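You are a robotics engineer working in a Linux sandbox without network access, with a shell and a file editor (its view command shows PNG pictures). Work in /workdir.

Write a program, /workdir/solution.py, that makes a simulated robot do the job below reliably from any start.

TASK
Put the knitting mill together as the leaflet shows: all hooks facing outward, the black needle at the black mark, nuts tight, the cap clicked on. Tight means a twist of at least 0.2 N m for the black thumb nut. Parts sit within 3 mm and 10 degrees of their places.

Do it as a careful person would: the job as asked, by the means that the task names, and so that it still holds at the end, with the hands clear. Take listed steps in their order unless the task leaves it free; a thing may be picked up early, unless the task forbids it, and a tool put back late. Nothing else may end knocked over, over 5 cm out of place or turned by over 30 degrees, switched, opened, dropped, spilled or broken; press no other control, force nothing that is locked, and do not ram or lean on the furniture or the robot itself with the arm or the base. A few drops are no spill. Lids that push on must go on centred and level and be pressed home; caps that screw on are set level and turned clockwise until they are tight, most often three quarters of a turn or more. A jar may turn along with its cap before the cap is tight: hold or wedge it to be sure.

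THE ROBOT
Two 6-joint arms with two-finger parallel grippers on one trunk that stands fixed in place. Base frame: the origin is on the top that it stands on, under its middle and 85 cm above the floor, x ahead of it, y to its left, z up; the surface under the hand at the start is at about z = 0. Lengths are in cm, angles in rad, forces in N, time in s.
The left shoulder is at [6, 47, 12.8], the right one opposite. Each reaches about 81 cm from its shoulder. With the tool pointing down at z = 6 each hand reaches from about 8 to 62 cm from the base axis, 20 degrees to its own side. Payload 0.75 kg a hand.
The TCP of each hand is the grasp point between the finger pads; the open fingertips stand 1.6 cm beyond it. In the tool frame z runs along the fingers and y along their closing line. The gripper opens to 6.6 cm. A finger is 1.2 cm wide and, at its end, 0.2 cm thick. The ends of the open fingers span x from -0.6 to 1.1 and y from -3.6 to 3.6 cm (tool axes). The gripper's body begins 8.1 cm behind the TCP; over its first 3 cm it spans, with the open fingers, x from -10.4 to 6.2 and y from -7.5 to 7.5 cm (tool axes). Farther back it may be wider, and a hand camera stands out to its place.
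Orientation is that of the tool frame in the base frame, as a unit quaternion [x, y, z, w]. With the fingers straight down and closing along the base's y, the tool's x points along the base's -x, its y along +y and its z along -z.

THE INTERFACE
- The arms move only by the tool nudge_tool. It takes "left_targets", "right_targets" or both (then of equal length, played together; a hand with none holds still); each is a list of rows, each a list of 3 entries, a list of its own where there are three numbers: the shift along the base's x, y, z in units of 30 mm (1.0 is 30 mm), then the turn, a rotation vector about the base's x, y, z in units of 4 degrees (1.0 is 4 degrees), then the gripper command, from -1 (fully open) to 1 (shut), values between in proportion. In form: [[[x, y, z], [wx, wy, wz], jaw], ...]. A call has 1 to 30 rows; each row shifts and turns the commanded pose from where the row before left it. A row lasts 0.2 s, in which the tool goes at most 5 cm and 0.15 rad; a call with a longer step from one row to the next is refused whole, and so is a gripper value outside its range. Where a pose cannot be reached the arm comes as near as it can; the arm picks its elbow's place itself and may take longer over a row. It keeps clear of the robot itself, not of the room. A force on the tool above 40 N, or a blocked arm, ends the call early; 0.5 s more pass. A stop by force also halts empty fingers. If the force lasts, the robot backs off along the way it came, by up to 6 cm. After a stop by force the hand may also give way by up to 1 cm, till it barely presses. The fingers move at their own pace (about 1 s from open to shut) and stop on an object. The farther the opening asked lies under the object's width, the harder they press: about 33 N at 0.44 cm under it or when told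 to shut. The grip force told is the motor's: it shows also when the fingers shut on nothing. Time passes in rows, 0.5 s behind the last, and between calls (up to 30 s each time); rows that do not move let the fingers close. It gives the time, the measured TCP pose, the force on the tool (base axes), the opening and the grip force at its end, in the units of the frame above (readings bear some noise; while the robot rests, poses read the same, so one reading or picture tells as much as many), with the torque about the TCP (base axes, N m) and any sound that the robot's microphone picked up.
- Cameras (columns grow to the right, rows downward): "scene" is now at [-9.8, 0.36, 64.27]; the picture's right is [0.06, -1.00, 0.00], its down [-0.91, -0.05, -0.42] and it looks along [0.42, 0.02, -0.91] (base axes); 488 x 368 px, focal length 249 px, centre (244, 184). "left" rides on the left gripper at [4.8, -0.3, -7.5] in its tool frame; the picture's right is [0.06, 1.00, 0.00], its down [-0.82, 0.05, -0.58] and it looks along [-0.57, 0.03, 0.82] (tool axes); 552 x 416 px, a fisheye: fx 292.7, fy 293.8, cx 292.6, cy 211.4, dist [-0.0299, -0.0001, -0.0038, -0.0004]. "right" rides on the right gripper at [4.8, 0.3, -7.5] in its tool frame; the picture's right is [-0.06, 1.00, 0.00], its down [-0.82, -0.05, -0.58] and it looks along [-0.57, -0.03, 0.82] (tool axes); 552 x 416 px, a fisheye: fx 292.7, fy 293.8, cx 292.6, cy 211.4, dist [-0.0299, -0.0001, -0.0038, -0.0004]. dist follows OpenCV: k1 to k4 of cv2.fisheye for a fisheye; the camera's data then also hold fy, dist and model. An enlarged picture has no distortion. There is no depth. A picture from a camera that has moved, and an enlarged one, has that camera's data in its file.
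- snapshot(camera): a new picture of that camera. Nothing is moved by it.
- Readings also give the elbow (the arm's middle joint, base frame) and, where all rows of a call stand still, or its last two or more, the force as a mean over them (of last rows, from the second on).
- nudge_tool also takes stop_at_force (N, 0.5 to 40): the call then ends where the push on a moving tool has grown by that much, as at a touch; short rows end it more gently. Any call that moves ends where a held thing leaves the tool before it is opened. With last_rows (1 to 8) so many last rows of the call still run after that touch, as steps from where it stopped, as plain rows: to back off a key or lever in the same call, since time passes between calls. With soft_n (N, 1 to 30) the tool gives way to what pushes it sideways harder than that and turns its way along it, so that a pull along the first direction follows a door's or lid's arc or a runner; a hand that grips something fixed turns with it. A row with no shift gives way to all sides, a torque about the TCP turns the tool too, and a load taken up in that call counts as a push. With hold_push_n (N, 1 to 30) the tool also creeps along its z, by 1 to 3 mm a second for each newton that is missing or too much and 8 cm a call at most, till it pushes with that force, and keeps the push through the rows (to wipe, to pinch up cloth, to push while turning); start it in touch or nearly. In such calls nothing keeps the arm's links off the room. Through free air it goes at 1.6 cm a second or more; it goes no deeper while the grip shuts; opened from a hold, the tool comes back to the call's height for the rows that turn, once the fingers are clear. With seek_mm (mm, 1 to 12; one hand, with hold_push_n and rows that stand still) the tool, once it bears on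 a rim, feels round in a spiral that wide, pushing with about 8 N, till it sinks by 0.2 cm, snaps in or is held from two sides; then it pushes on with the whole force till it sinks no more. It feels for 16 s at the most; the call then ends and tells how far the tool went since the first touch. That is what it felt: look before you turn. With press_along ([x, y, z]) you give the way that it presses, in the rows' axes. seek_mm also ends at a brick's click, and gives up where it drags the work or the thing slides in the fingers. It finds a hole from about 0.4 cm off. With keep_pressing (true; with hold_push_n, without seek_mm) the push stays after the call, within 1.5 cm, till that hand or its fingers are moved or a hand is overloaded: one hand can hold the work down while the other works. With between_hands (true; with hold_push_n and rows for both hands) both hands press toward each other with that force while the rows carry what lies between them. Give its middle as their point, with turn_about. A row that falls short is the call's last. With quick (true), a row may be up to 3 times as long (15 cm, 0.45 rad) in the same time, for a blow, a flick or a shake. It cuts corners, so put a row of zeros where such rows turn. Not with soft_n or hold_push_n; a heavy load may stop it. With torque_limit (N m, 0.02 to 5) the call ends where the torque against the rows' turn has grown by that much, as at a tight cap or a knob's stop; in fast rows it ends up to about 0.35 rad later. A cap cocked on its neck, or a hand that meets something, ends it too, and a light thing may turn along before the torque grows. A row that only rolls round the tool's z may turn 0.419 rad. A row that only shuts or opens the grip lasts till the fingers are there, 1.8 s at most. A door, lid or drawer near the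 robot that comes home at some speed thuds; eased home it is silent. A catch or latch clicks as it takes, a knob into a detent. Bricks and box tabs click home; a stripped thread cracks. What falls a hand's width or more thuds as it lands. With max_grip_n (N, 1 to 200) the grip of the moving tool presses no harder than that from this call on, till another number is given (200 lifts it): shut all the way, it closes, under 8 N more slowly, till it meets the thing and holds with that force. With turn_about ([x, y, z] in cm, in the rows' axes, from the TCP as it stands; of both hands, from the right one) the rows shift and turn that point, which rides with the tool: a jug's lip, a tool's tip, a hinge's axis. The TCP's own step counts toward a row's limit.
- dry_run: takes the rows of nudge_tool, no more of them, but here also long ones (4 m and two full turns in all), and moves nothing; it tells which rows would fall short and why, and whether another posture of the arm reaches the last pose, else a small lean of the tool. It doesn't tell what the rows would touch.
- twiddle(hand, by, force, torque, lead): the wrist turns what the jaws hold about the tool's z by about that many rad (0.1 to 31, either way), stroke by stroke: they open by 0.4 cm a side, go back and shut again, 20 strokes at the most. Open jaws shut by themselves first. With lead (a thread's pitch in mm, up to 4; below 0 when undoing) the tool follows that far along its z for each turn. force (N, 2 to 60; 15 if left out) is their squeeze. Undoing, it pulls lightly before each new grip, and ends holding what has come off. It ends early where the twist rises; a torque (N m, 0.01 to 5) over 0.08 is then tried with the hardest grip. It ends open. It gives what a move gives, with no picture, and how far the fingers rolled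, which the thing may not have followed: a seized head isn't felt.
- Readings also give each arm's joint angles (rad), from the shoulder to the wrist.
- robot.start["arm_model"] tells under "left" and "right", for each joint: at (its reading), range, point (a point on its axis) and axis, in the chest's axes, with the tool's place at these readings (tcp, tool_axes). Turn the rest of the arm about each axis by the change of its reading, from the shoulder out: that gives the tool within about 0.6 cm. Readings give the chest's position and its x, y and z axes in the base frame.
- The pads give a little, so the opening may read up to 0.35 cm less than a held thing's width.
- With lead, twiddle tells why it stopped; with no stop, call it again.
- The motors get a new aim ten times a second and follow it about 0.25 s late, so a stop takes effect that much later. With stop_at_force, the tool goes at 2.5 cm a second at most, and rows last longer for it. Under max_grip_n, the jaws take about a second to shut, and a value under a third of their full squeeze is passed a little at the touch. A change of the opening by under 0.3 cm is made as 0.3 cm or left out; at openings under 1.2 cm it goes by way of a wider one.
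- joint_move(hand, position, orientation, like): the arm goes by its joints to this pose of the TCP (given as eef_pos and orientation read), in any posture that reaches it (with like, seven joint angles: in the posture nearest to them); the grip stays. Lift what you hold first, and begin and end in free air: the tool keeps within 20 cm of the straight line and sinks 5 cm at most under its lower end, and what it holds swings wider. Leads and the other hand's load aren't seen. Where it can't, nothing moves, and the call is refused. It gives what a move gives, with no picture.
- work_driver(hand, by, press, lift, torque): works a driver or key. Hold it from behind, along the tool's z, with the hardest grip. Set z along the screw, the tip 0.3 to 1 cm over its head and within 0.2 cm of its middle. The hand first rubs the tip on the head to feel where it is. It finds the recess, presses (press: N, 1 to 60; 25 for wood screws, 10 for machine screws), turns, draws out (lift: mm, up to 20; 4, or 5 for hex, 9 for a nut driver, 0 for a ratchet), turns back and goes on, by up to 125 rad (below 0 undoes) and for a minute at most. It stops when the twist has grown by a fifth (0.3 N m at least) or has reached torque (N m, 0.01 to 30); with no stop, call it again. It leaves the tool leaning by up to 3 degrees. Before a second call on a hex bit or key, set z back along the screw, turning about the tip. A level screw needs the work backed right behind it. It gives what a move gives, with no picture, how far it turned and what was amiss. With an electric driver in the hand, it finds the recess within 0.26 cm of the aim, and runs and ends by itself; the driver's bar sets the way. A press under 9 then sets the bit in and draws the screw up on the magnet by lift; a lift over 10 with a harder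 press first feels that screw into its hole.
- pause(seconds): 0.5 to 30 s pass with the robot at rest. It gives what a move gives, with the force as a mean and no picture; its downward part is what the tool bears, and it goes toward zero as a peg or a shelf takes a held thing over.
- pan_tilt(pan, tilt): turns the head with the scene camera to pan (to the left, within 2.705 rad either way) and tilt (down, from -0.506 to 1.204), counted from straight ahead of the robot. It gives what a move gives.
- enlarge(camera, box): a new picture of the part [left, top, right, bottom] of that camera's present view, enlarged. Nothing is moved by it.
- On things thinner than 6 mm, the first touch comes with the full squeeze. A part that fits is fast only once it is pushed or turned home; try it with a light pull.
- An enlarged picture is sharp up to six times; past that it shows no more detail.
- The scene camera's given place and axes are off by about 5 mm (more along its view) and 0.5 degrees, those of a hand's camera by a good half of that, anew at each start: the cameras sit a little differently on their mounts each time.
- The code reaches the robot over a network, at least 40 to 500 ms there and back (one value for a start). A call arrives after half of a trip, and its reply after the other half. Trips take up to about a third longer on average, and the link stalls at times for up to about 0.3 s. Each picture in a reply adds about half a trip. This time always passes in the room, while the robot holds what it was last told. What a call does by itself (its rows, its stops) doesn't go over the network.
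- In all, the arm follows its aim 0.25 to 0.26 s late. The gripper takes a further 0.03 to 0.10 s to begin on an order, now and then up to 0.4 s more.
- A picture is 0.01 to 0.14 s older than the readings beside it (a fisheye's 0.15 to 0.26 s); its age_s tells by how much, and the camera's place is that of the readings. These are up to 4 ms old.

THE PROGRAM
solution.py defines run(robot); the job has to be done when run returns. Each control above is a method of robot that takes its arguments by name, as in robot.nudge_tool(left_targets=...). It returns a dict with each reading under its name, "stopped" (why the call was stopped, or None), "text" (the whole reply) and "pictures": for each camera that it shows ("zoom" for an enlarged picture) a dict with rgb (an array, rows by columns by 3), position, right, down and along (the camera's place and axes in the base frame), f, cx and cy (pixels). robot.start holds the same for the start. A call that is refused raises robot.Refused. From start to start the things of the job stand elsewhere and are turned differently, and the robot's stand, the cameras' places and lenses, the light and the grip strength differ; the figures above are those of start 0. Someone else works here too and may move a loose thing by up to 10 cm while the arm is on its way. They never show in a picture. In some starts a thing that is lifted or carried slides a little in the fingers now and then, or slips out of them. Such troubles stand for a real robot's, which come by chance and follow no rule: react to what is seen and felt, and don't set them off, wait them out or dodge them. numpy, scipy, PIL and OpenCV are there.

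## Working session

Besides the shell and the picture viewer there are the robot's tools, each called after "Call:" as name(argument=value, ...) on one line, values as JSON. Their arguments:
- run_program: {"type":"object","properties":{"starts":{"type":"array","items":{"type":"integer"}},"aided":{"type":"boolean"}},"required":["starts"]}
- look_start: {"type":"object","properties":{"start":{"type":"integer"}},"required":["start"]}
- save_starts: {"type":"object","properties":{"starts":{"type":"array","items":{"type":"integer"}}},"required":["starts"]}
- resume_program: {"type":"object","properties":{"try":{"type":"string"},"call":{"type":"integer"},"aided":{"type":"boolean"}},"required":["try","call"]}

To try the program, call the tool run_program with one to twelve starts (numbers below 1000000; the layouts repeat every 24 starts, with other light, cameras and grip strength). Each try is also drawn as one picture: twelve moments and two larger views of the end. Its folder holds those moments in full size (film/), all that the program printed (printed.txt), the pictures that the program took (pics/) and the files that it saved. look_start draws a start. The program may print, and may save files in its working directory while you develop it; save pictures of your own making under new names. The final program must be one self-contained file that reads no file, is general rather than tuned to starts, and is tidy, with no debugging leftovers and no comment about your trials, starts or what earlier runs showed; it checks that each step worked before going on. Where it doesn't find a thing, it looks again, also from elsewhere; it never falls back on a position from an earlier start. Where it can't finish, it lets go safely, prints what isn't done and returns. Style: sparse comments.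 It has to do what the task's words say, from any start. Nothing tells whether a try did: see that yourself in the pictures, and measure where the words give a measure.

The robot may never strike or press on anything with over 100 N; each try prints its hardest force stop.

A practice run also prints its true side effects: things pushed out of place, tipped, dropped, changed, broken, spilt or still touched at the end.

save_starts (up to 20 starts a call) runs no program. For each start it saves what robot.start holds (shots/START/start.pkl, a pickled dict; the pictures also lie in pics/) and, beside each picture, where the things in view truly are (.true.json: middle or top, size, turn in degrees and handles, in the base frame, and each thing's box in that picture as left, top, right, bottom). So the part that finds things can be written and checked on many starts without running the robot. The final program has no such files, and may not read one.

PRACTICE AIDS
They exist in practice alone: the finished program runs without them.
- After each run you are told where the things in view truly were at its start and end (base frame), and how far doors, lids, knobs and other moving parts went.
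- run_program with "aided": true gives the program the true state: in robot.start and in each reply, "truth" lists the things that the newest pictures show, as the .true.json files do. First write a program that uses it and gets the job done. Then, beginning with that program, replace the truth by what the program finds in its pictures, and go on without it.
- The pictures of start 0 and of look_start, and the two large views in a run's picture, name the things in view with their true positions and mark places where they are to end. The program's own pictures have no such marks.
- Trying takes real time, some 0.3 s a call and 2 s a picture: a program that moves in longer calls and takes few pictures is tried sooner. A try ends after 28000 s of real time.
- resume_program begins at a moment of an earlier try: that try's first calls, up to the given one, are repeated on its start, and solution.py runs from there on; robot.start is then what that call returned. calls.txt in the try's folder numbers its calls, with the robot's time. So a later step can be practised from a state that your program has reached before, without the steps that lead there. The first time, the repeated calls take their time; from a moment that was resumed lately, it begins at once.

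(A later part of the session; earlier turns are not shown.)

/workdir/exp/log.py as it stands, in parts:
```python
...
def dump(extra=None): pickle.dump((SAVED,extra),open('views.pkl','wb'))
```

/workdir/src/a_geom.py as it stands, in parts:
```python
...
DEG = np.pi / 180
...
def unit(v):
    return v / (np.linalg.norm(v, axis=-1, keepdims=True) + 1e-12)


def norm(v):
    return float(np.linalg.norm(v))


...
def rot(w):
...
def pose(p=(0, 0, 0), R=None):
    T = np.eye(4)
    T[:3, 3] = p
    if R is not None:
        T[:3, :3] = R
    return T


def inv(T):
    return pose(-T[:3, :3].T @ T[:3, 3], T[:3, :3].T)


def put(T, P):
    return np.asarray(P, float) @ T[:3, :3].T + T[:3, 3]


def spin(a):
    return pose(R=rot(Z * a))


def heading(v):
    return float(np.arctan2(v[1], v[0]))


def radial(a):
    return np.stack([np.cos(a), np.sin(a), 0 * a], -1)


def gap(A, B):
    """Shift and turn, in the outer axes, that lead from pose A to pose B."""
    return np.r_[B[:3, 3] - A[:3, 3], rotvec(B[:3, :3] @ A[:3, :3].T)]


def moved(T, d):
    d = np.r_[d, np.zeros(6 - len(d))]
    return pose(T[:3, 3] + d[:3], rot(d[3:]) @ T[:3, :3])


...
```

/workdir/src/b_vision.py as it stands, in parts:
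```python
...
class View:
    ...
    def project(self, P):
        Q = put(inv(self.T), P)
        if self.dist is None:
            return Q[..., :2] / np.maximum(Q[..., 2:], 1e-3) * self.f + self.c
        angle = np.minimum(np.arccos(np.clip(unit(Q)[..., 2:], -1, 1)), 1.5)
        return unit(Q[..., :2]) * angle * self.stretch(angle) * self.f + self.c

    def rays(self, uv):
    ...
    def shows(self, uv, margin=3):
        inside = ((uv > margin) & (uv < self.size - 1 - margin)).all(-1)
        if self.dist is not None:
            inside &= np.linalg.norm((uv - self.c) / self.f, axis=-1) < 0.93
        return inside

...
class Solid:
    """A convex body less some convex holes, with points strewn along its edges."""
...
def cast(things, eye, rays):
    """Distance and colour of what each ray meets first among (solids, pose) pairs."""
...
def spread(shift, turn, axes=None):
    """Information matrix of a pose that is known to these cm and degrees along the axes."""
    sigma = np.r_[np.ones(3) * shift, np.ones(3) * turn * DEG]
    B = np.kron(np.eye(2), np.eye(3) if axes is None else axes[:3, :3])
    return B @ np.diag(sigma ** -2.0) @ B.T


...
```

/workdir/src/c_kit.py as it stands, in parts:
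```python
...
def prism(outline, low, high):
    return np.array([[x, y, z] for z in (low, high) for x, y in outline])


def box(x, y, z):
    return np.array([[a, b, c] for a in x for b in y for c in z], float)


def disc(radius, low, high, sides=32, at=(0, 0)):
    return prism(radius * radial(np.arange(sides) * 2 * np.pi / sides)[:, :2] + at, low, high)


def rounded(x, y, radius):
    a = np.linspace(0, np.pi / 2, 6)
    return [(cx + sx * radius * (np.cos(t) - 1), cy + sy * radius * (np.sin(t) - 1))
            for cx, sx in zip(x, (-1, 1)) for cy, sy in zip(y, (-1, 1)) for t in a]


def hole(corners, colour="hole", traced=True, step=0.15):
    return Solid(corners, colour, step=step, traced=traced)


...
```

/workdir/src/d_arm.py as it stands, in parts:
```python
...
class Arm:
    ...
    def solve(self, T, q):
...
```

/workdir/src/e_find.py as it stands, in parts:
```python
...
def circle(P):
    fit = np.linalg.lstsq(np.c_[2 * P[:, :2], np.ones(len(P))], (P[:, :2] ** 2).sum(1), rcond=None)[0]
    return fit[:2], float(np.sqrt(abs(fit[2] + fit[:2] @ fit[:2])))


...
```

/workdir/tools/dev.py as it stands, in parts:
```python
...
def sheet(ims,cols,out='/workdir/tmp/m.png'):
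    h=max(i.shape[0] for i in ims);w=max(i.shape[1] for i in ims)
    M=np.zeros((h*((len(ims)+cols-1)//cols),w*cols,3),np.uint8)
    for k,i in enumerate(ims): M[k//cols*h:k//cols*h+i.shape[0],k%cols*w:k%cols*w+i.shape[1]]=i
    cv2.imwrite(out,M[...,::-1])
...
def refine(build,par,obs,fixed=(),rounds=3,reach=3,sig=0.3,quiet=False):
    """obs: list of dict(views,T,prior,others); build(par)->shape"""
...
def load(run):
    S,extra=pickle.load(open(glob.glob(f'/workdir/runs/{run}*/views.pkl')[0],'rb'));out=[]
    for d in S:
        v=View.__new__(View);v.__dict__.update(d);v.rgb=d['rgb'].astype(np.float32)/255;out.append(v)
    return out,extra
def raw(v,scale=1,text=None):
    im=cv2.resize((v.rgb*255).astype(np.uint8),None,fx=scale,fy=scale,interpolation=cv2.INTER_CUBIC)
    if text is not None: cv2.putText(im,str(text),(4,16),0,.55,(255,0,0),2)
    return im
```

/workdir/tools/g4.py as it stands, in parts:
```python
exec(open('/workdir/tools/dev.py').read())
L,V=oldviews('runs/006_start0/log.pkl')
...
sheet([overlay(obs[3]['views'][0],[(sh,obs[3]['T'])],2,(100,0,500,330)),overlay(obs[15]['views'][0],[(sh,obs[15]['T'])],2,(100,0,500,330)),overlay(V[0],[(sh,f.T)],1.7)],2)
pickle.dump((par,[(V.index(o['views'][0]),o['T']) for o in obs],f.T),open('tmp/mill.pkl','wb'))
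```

View /workdir/tmp/m.png

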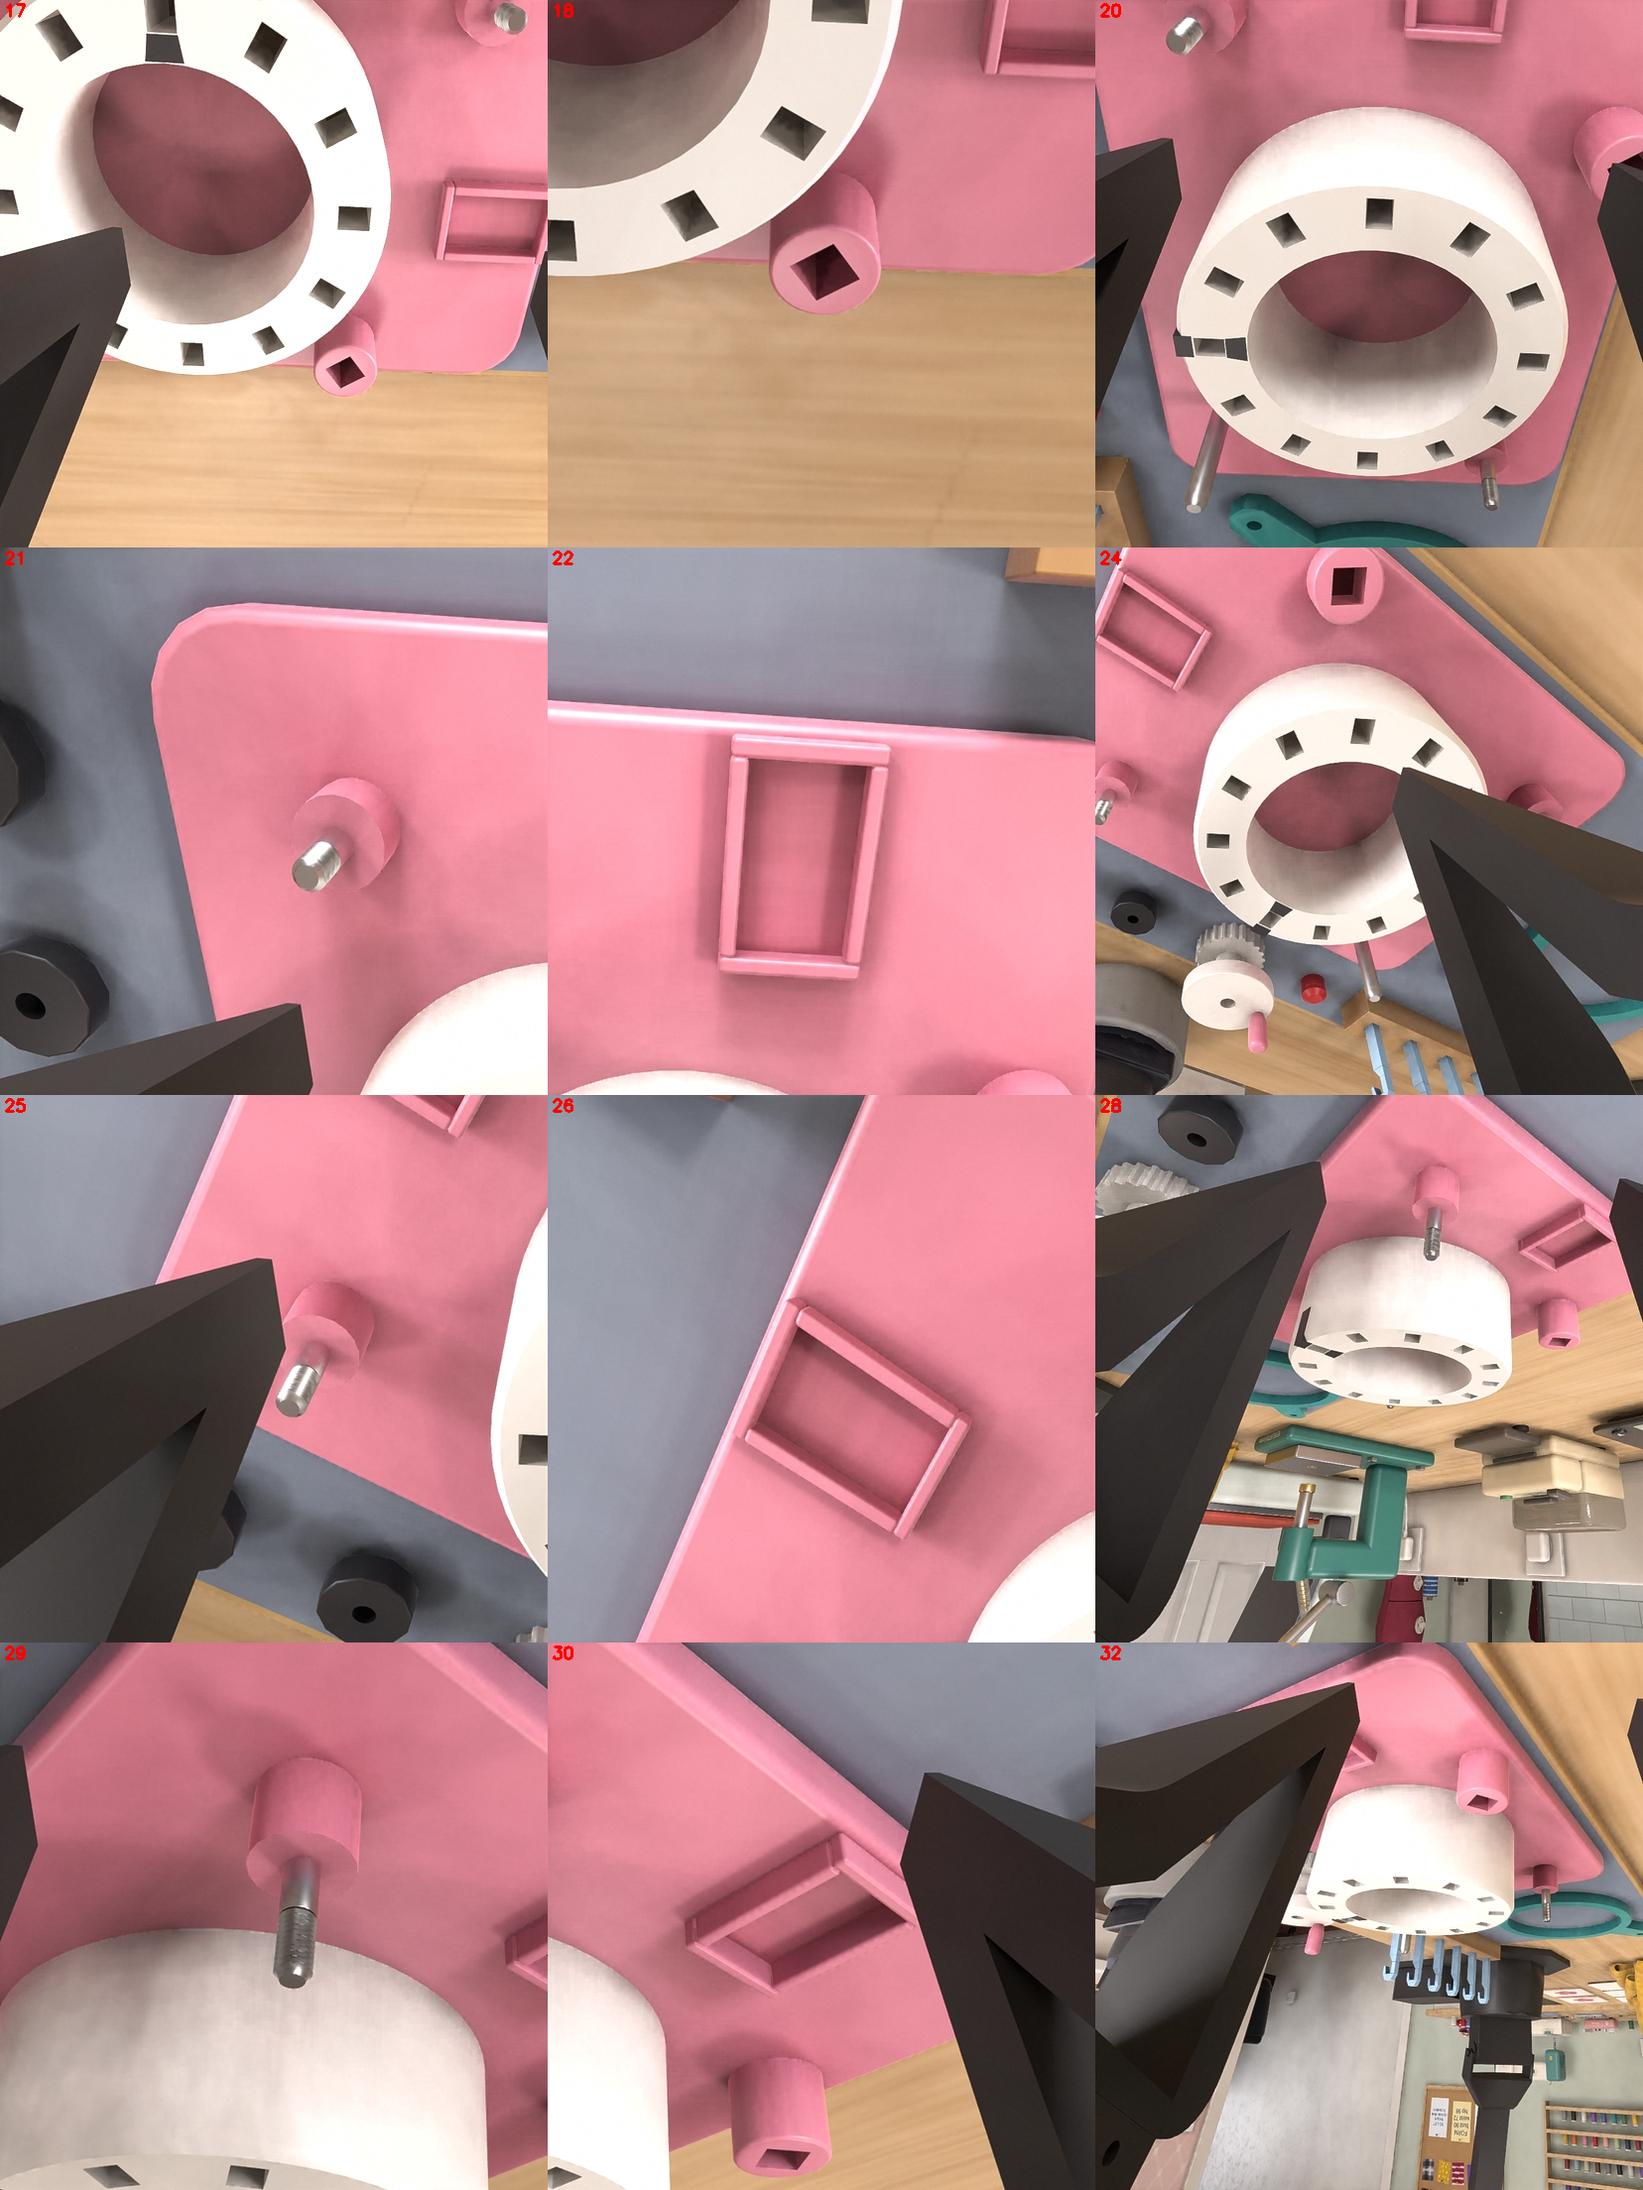

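```bash
cd /workdir && cat >> tools/dev.py <<'E'
class Par(dict): __getattr__=dict.__getitem__
def wire(view,things,scale=1,box=None,hidden=False,col=(0,0,255)):
    im=cv2.resize((view.rgb*255).clip(0,255).astype(np.uint8),None,fx=scale,fy=scale,interpolation=cv2.INTER_CUBIC)
    eye=view.T[:3,3]
    for shape,T in things:
        for s in shape:
            e=put(inv(T),eye);fr=(s.edges[:,2:]*(e-s.edges[:,0])[:,None]).sum(-1)>0
            sharp=(s.edges[:,2]*s.edges[:,3]).sum(1)<.8
            P=put(T,np.concatenate([s.edges[(fr[:,0]!=fr[:,1])|(sharp&fr.any(1))][:,0],s.rims[:,0]]))
            d,_=cast(things,eye,unit(P-eye));ok=(d>np.linalg.norm(P-eye,axis=1)-.1)|hidden
            uv=view.project(P[ok]);uv=uv[view.shows(uv,0)]
            for u in (uv+.5)*scale-.5: cv2.circle(im,tuple(np.round(u*16).astype(int)),12,col,-1,cv2.LINE_AA,4)
    if box is not None: im=im[int(box[1]*scale):int(box[3]*scale),int(box[0]*scale):int(box[2]*scale)]
    return im
def triang(pairs):
    A=np.zeros((3,3));b=np.zeros(3)
    for v,uv in pairs:
        d=v.rays(np.array(uv,float));M=np.eye(3)-np.outer(d,d);A+=M;b+=M@v.T[:3,3]
    P=np.linalg.solve(A,b)
    return P,[round(norm(v.project(P)-uv),1) for v,uv in pairs]
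def crop(v,P,half,size=360,text=None,things=None):
    u=v.project(np.array(P,float));r=half*v.f[0]/norm(v.T[:3,3]-P);s=size/(2*r)
    im=wire(v,things or [],s)
    M=np.array([[1,0,-(u[0]+.5-r)*s],[0,1,-(u[1]+.5-r)*s]]);im=cv2.warpAffine(im,M.round(),(size,size))
    if text is not None: cv2.putText(im,str(text),(4,16),0,.55,(255,0,0),2)
    return im
E
cat > tmp/a.py <<'E'
exec(open('/workdir/tools/dev.py').read())
V,ex=load('009')
def build(p):
    p=Par(p)
    slots=[hole(put(spin(k*30*DEG),box((p.r-p.sr/2,p.r+p.sr/2),(-p.st/2,p.st/2),(4,p.top))),traced=k!=6,step=0.1) for k in range(12)]
    drum=Solid(disc(p.R,p.deck,p.top,48),'white',slots+[hole(disc(p.Ri,p.deck,p.top,48),'white',step=.2)],step=.2)
    plate=Solid(prism(rounded((p.x0,p.x1),(p.y0,p.y1),p.rc),p.low,p.deck),'pink',step=.2)
    T=pose([p.sx,p.sy,0],rot(Z*p.sa))
    sock=Solid(put(T,disc(p.sR,p.deck,p.sz)),'pink',[hole(put(T,box((-p.sw/2,p.sw/2),(-p.sw/2,p.sw/2),(3,p.sz))),step=.05)])
    return [drum,plate,sock]
par=dict(r=4.8,sr=.9,st=.67,top=7.1,R=5.75,Ri=3.6,deck=2.2,x0=-8.7,x1=8.7,y0=-12.1,y1=12.1,rc=2,low=0.95,sx=7.1,sy=5.0,sa=35*DEG,sR=1.15,sz=4.75,sw=1.0)
obs=[]
for i,v in enumerate(V):
    if v.tag=='cal':
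        vs=[v]
        for w in V[i+1:]:
            if w.tag!='mill': break
            vs.append(w)
        if len(vs)>1: vs=vs[1:]
        else: continue
        obs.append(dict(views=vs,T=v.fit,prior=spread(.5,2),i=i))
par=refine(build,par,obs,fixed=('top',),rounds=4,reach=4)
for o in obs: print(o['i'],round(o['fit'].share,2),round(o['fit'].count),gap(pose([24,0,0]),o['T'])*np.r_[[10]*3,[57.3]*3])
pickle.dump((par,[(o['i'],len(o['views']),o['T']) for o in obs]),open('tmp/mill.pkl','wb'))
sh=build(par)
sheet([wire(obs[k]['views'][j],[(sh,obs[k]['T'])],1) for k,j in ((0,0),(0,1),(1,0),(3,0),(4,1),(6,0))],3)
E
time python3 tmp/a.py
```

```text
round 0 rms 0.571 bias px 0.05 step 0.142
round 1 rms 0.502 bias px 0.06 step 0.059
round 2 rms 0.477 bias px 0.07 step 0.027
round 3 rms 0.467 bias px 0.07 step 0.013
r=4.797(30), sr=0.891(6), st=0.692(5), R=5.767(35), Ri=3.693(23), deck=2.235(30), x0=-8.695(54), x1=8.729(54), y0=-12.125(75), y1=12.131(75), rc=1.961(15), low=0.993(39), sx=7.205(44), sy=5.047(31), sa=0.611(5), sR=1.178(8), sz=4.509(16), sw=1.093(8)
16 0.62 617 [ 0.398 -0.013  1.131 -0.287 -0.229  0.034]
19 0.62 686 [ 0.288  0.183  1.43   0.051  0.075 -0.001]
23 0.56 648 [ 0.283 -0.059  1.157  0.185 -0.015  0.04 ]
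27 0.54 603 [ 1.06   0.346  0.141  0.014 -0.154  0.403]
31 0.58 601 [ 0.578  0.226  2.051 -0.16   0.192 -0.035]
50 0.56 479 [ 0.072  0.037  1.03  -0.076 -0.167  0.023]
53 0.49 577 [-0.263 -0.033  1.059 -0.039  0.155  0.012]
57 0.53 650 [-0.255 -0.237  1.355 -0.164  0.197  0.012]
61 0.49 515 [-0.566 -0.208  0.056 -0.219 -0.053  0.056]
65 0.55 486 [-0.784 -0.293  0.535 -0.024  0.168  0.29 ]
real	0m7.715s
user	0m7.572s
sys	0m0.292s
```

```bash
cd /workdir && cat > tmp/a.py <<'E'
exec(open('/workdir/tools/dev.py').read())
V,ex=load('009')
par,O=pickle.load(open('tmp/mill.pkl','rb'))
W={}
for i,n,T in O:
    for j in range(i,i+n+1):
        V[j].T=inv(T)@V[j].T;W[j]=V[j]
def stud(a,r=9.7):
    at=r*radial(a*DEG)[:2]
    return [Solid(disc(.9,2.2,3.9,at=at),'pink',step=.1),Solid(disc(.3,3.9,6.7,16,at=at),'steel',step=.1)]
sh=stud(120)+stud(-60)+[Solid(disc(.3,2.2,8.0,16,at=(-5.9,-7.05)),'steel',step=.1),Solid(box((.7,3.3),(8.1,11.9),(2.2,2.8)),'pink',[hole(box((.95,3.05),(8.35,11.65),(2.2,2.8)),step=.1)],step=.1)]
th=[(sh,np.eye(4))]
ims=[]
for P,h in (((-4.85,8.4,4.5),2.6),((4.85,-8.4,4.5),2.6),((-5.9,-7.05,5.5),3.5),((2,10,2.6),2.7)):
    c=[j for j,v in W.items() if v.tag=='mill' and v.shows(v.project(np.array(P)),70)]
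    c.sort(key=lambda j:-W[j].f[0]/norm(W[j].T[:3,3]-P));print(c)
    ims+=[crop(W[j],P,h,400,j,th) for j in (c+c)[:4]]
sheet(ims,4)
E
time python3 tmp/a.py
```

```text
[29, 21, 25, 28, 54, 58, 32, 62, 66]
[67, 60, 56, 52, 64, 51, 20, 66, 24, 32, 28]
[63, 55, 59, 62, 20, 24, 66, 28, 32]
[22, 30, 26, 54, 32, 28, 58, 62, 66]
real	0m1.060s
user	0m0.946s
sys	0m0.308s
```

View /workdir/tmp/m.png

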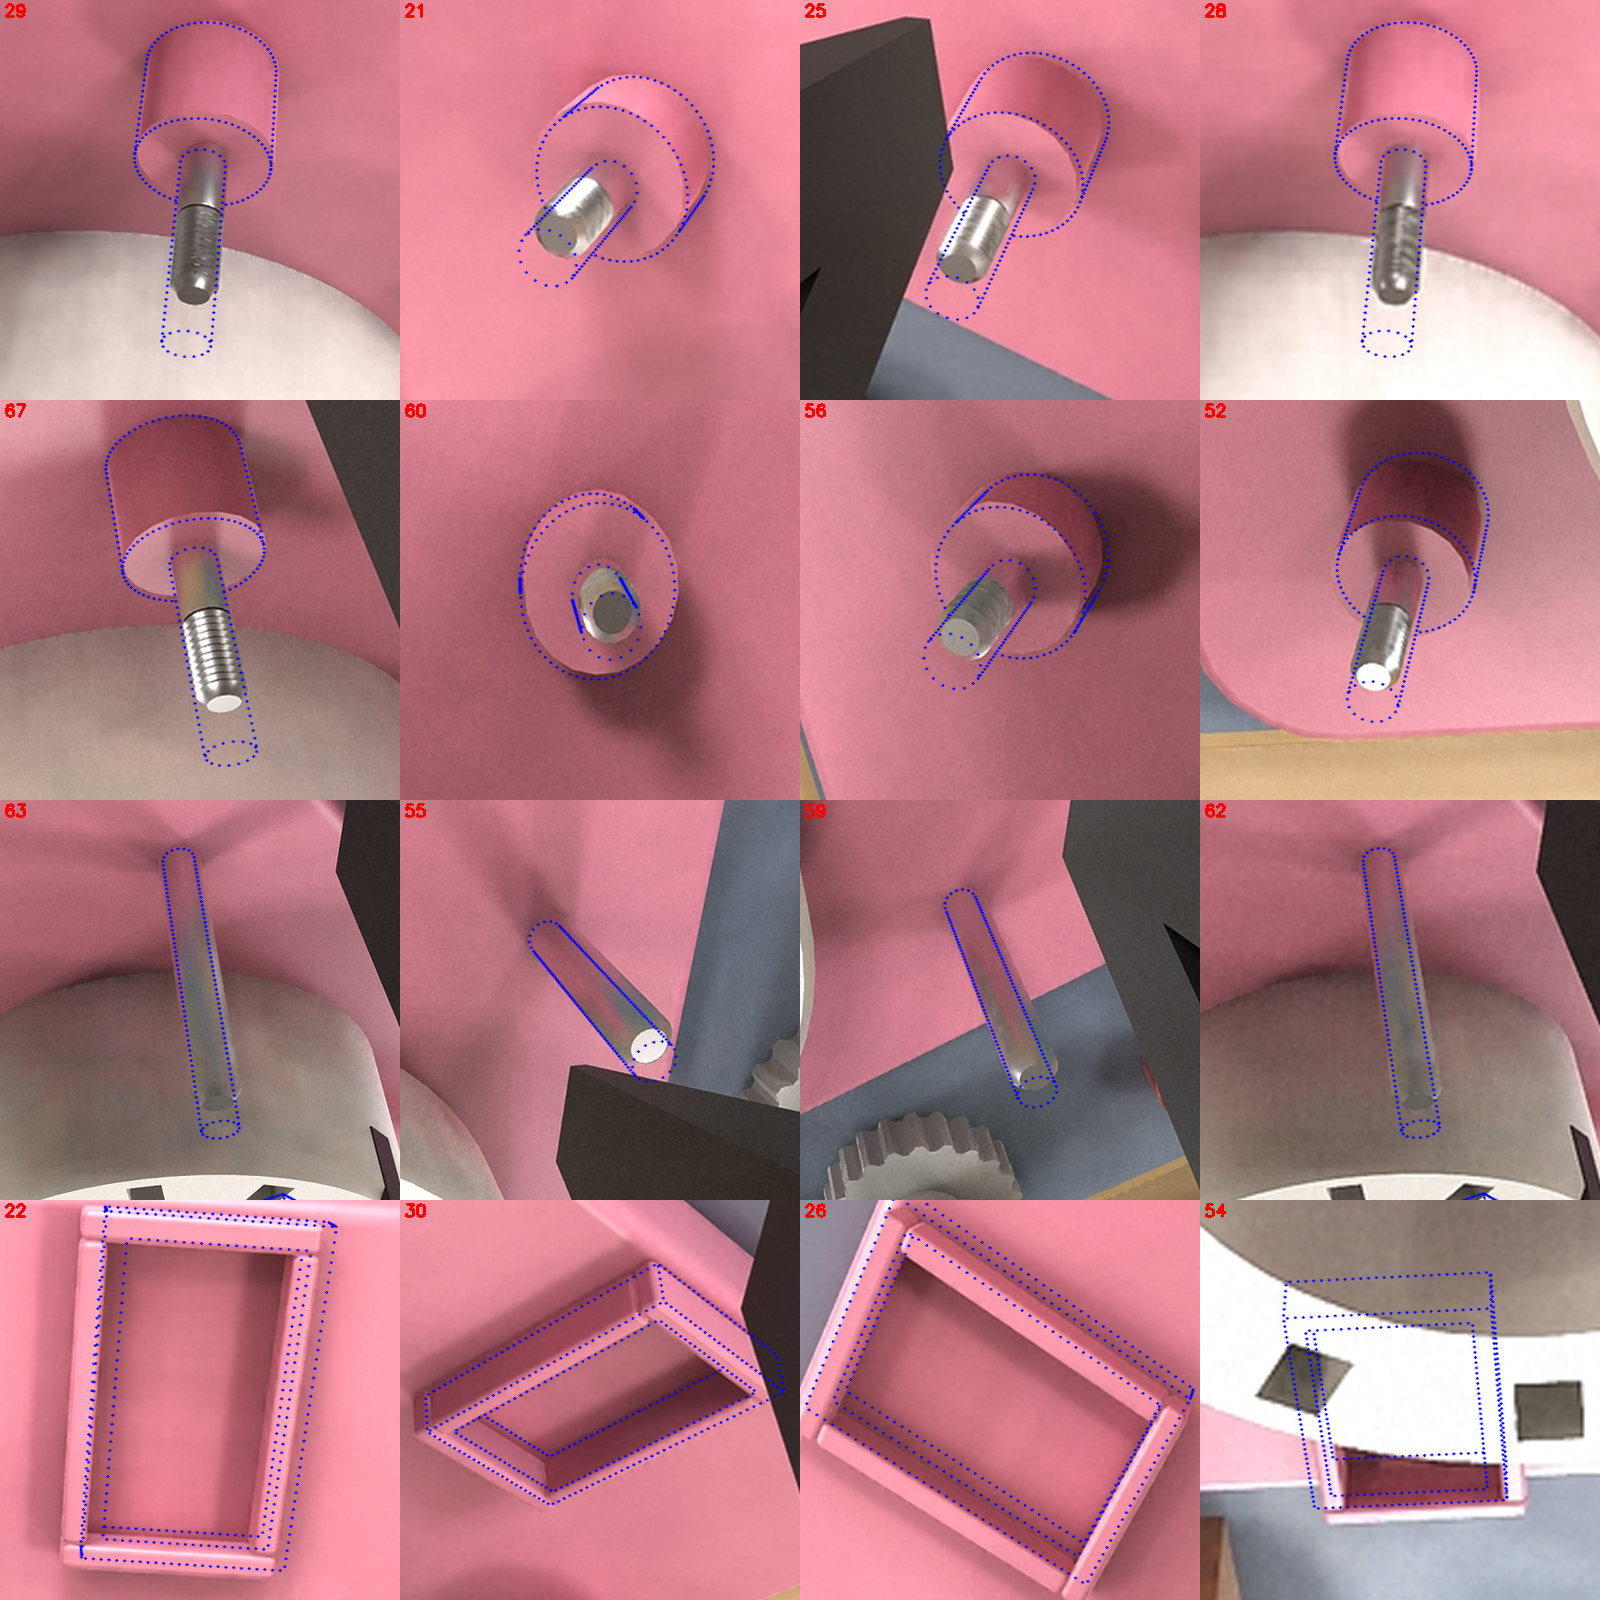

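```bash
cd /workdir && cat >> tools/dev.py <<'E'
def uncrop(v,P,half,size,xy):
    u=v.project(np.array(P,float));r=half*v.f[0]/norm(v.T[:3,3]-P);s=size/(2*r)
    o=np.round(-(u+.5-r)*s);return (np.array(xy)-o+.5)/s-.5
E
cat > tmp/a.py <<'E'
exec(open('/workdir/tools/dev.py').read())
V,ex=load('009')
par,O=pickle.load(open('tmp/mill.pkl','rb'))
W={}
for i,n,T in O:
    for j in range(i,i+n+1):
        V[j].T=inv(T)@V[j].T;W[j]=V[j]
for P,h,c in (((-4.85,8.4,4.5),2.6,{29:(194,294),21:(156,238),25:(158,266),28:(194,295)}),((4.85,-8.4,4.5),2.6,{67:(224,304),60:(210,211),56:(159,235),52:(174,276)}),((-5.9,-7.05,5.5),3.5,{63:(218,303),55:(248,245),59:(235,275),62:(218,303)})):
    Q,e=triang([(W[j],uncrop(W[j],P,h,400,xy)) for j,xy in c.items()]);print(Q,e,norm(Q[:2]),heading(Q)/DEG)
def stud(a,r=9.7):
    at=r*radial(a*DEG)[:2]
    return [Solid(disc(.9,2.2,3.8,at=at),'pink',step=.1),Solid(disc(.3,3.8,4.9,16,at=at),'steel',step=.1),Solid(np.r_[disc(.3,4.9,6.05,16,at=at),disc(.2,6.1,6.2,16,at=at)],'steel',step=.1)]
cx,cy=1.8,10
sh=stud(120)+stud(-60)+[Solid(disc(.3,2.2,7.6,16,at=9.2*radial(230*DEG)[:2]),'steel',step=.1),Solid(box((cx-1.4,cx+1.4),(cy-2,cy+2),(2.2,2.8)),'pink',[hole(box((cx-1.1,cx+1.1),(cy-1.7,cy+1.7),(2.2,2.8)),step=.1)],step=.1)]
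th=[(sh,np.eye(4))]
ims=[crop(W[j],(1.8,10,2.6),2.7,520,j,th) for j in (22,30,26)]+[crop(W[j],P,h,520,j,th) for j,P,h in ((67,(4.85,-8.4,4.5),2.6),(29,(-4.85,8.4,4.5),2.6),(63,(-5.9,-7.05,5.5),3.5))]
sheet(ims,3)
E
time python3 tmp/a.py
```

```text
[-4.889  8.479  6.062] [2.6, 4.3, 0.6, 0.8] 9.787691750043177 119.9675061584201
[ 4.898 -8.48   6.096] [1.1, 1.6, 0.7, 0.4] 9.793122141578705 -59.99045600455448
[-5.96  -7.108  7.575] [0.7, 0.5, 0.6, 0.3] 9.27597048503176 -129.97920024659157
real	0m0.869s
user	0m0.781s
sys	0m0.251s
```

View /workdir/tmp/m.png

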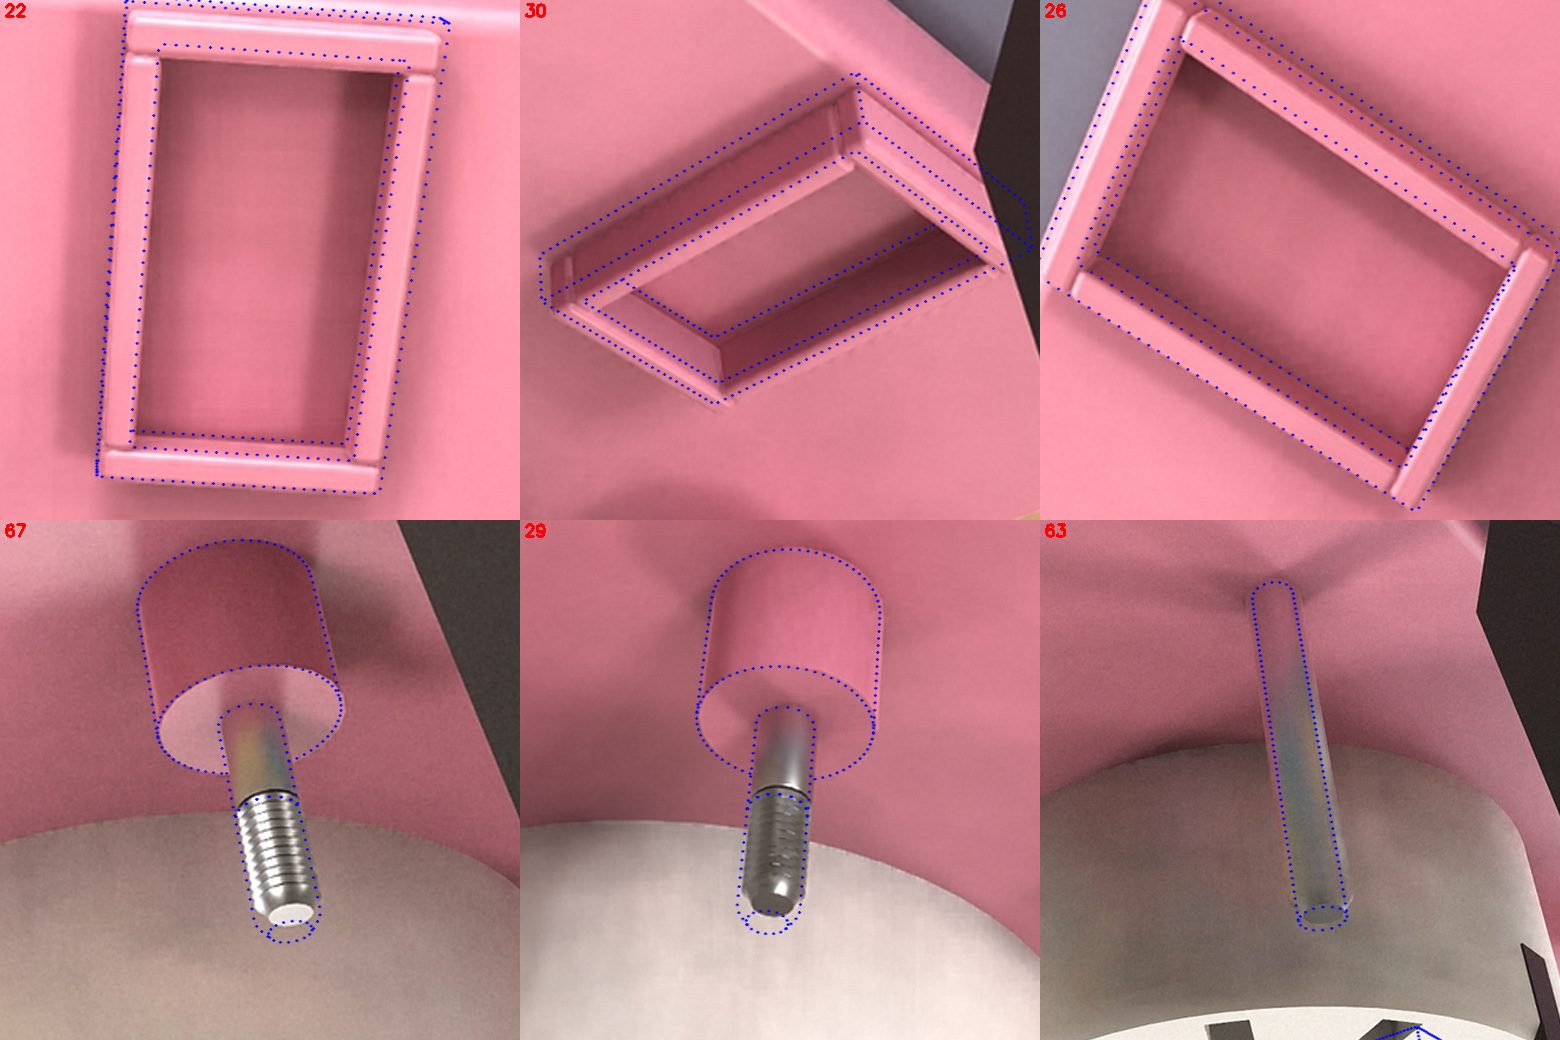

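```bash
cd /workdir && cat > tmp/a.py <<'E'
exec(open('/workdir/tools/dev.py').read())
V,ex=load('009')
sheet([raw(V[i],1,i) for i in (9,11,12,14,15,43,45,46,49)],3)
for s in ex:
    e,_,lens=ex[s];print(s,e[:6]/DEG,e[12:18],e[18:]/DEG);print(lens)
E
time python3 tmp/a.py
```

```text
left [ 0.813 -0.101 -0.569 -3.444 -0.353  1.566] [-0.589 -0.482 -0.324  0.327  0.099 -0.091] [-0.066 -0.565 -0.044]
[[ 0.057 -0.817 -0.574  4.735]
 [ 0.998  0.046  0.033 -0.185]
 [-0.    -0.575  0.818 -7.523]
 [ 0.     0.     0.     1.   ]]
right [-0.109  0.532 -0.675 -0.324  1.469  0.364] [ 0.047  0.067  0.038  0.094 -0.074 -0.07 ] [-0.128 -0.339  0.018]
[[-0.063 -0.817 -0.573  4.75 ]
 [ 0.998 -0.051 -0.036  0.28 ]
 [-0.    -0.574  0.819 -7.522]
 [ 0.     0.     0.     1.   ]]
real	0m0.874s
user	0m0.800s
sys	0m0.245s
```

View /workdir/tmp/m.png

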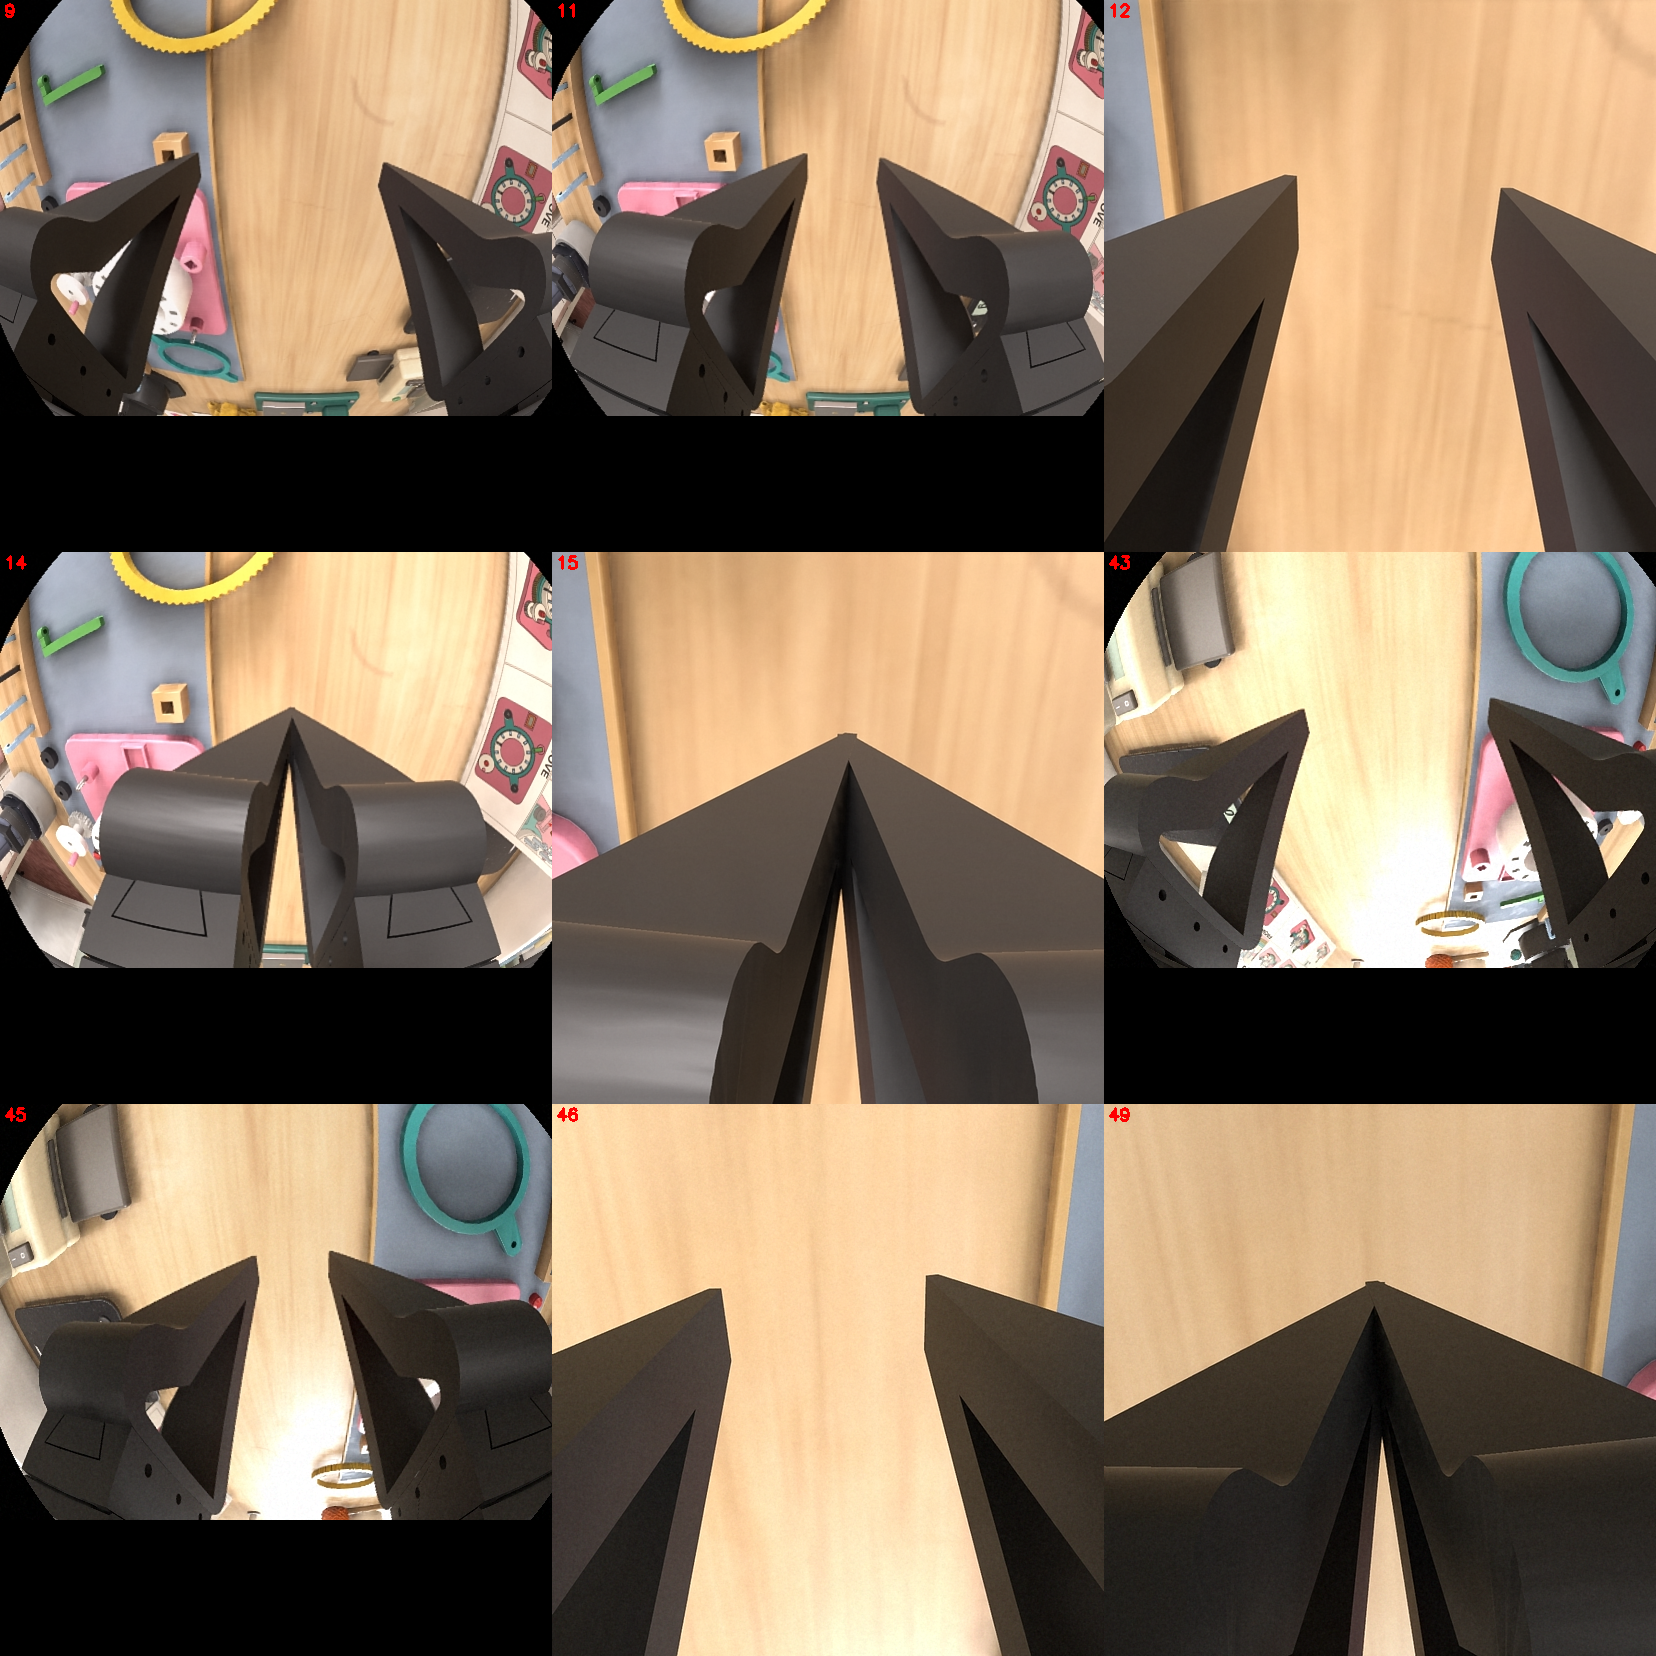

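```bash
cd /workdir && cat > tmp/a.py <<'E'
exec(open('/workdir/tools/dev.py').read())
V,ex=load('009')
# clicked corners in zooms: (view, finger sign, point name, uv)
C=[(12,-1,'oa',(1285-1104,175)),(12,-1,'ia',(1297-1104,177)),(12,-1,'ib',(1298-1104,249)),(12,1,'oa',(1513-1104,188)),(12,1,'ia',(1501-1104,188)),(12,1,'ib',(1491-1104,259)),
(46,-1,'oa',(708-552,1289-1104)),(46,-1,'ia',(721-552,1289-1104)),(46,-1,'ib',(731-552,1360-1104)),(46,1,'oa',(939-552,1275-1104)),(46,1,'ia',(926-552,1276-1104)),(46,1,'ib',(924-552,1349-1104)),
(9,-1,'ia',(198,153)),(9,-1,'ib',(200,176)),(9,1,'ia',(384,162)),(9,1,'ib',(378,185)),(43,-1,'ia',(1305-1104,710-552)),(43,-1,'ib',(1309-1104,732-552)),(43,1,'ia',(1491-1104,699-552)),(43,1,'ib',(1488-1104,722-552))]
for side in('left','right'):
  for n in('oa','ia','ib'):
    for s in(-1,1):
      pr=[]
      for i,sg,nm,uv in C:
        if nm==n and sg==s and V[i].side==side:
            v=View.__new__(View);v.__dict__.update(V[i].__dict__);v.T=moved(inv(v.tool)@v.T,-Y*s*v.width/2);pr.append((v,uv))
      v,uv=pr[0];d=v.rays(np.array(uv,float));P=v.T[:3,3]+d*(1.6-v.T[2,3])/d[2]
      print(side,n,s,'on z=1.6',P,triang(pr) if len(pr)>1 else '')
E
time python3 tmp/a.py
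```

```text
left oa -1 on z=1.6 [ 0.796 -0.002  1.6  ] 
left oa 1 on z=1.6 [0.785 0.308 1.6  ] 
left ia -1 on z=1.6 [0.778 0.144 1.6  ] (array([0.873, 0.168, 1.38 ]), [0.5, 0.2])
left ia 1 on z=1.6 [0.776 0.16  1.6  ] (array([0.897, 0.119, 1.349]), [0.4, 0.1])
left ib -1 on z=1.6 [-0.231  0.14   1.6  ] (array([-0.033,  0.176,  1.294]), [1.6, 0.6])
left ib 1 on z=1.6 [-0.235  0.159  1.6  ] (array([-0.127,  0.133,  1.449]), [1.5, 0.5])
right oa -1 on z=1.6 [ 0.855 -0.164  1.6  ] 
right oa 1 on z=1.6 [0.855 0.147 1.6  ] 
right ia -1 on z=1.6 [ 0.845 -0.006  1.6  ] (array([ 0.79 , -0.018,  1.672]), [1.8, 0.6])
right ia 1 on z=1.6 [ 0.852 -0.01   1.6  ] (array([ 0.939, -0.038,  1.349]), [1.7, 0.6])
right ib -1 on z=1.6 [-0.137 -0.01   1.6  ] (array([-0.058,  0.011,  1.476]), [0.9, 0.3])
right ib 1 on z=1.6 [-0.139 -0.025  1.6  ] (array([-0.021, -0.048,  1.402]), [0.8, 0.3])
real	0m0.899s
user	0m0.725s
sys	0m0.314s
```

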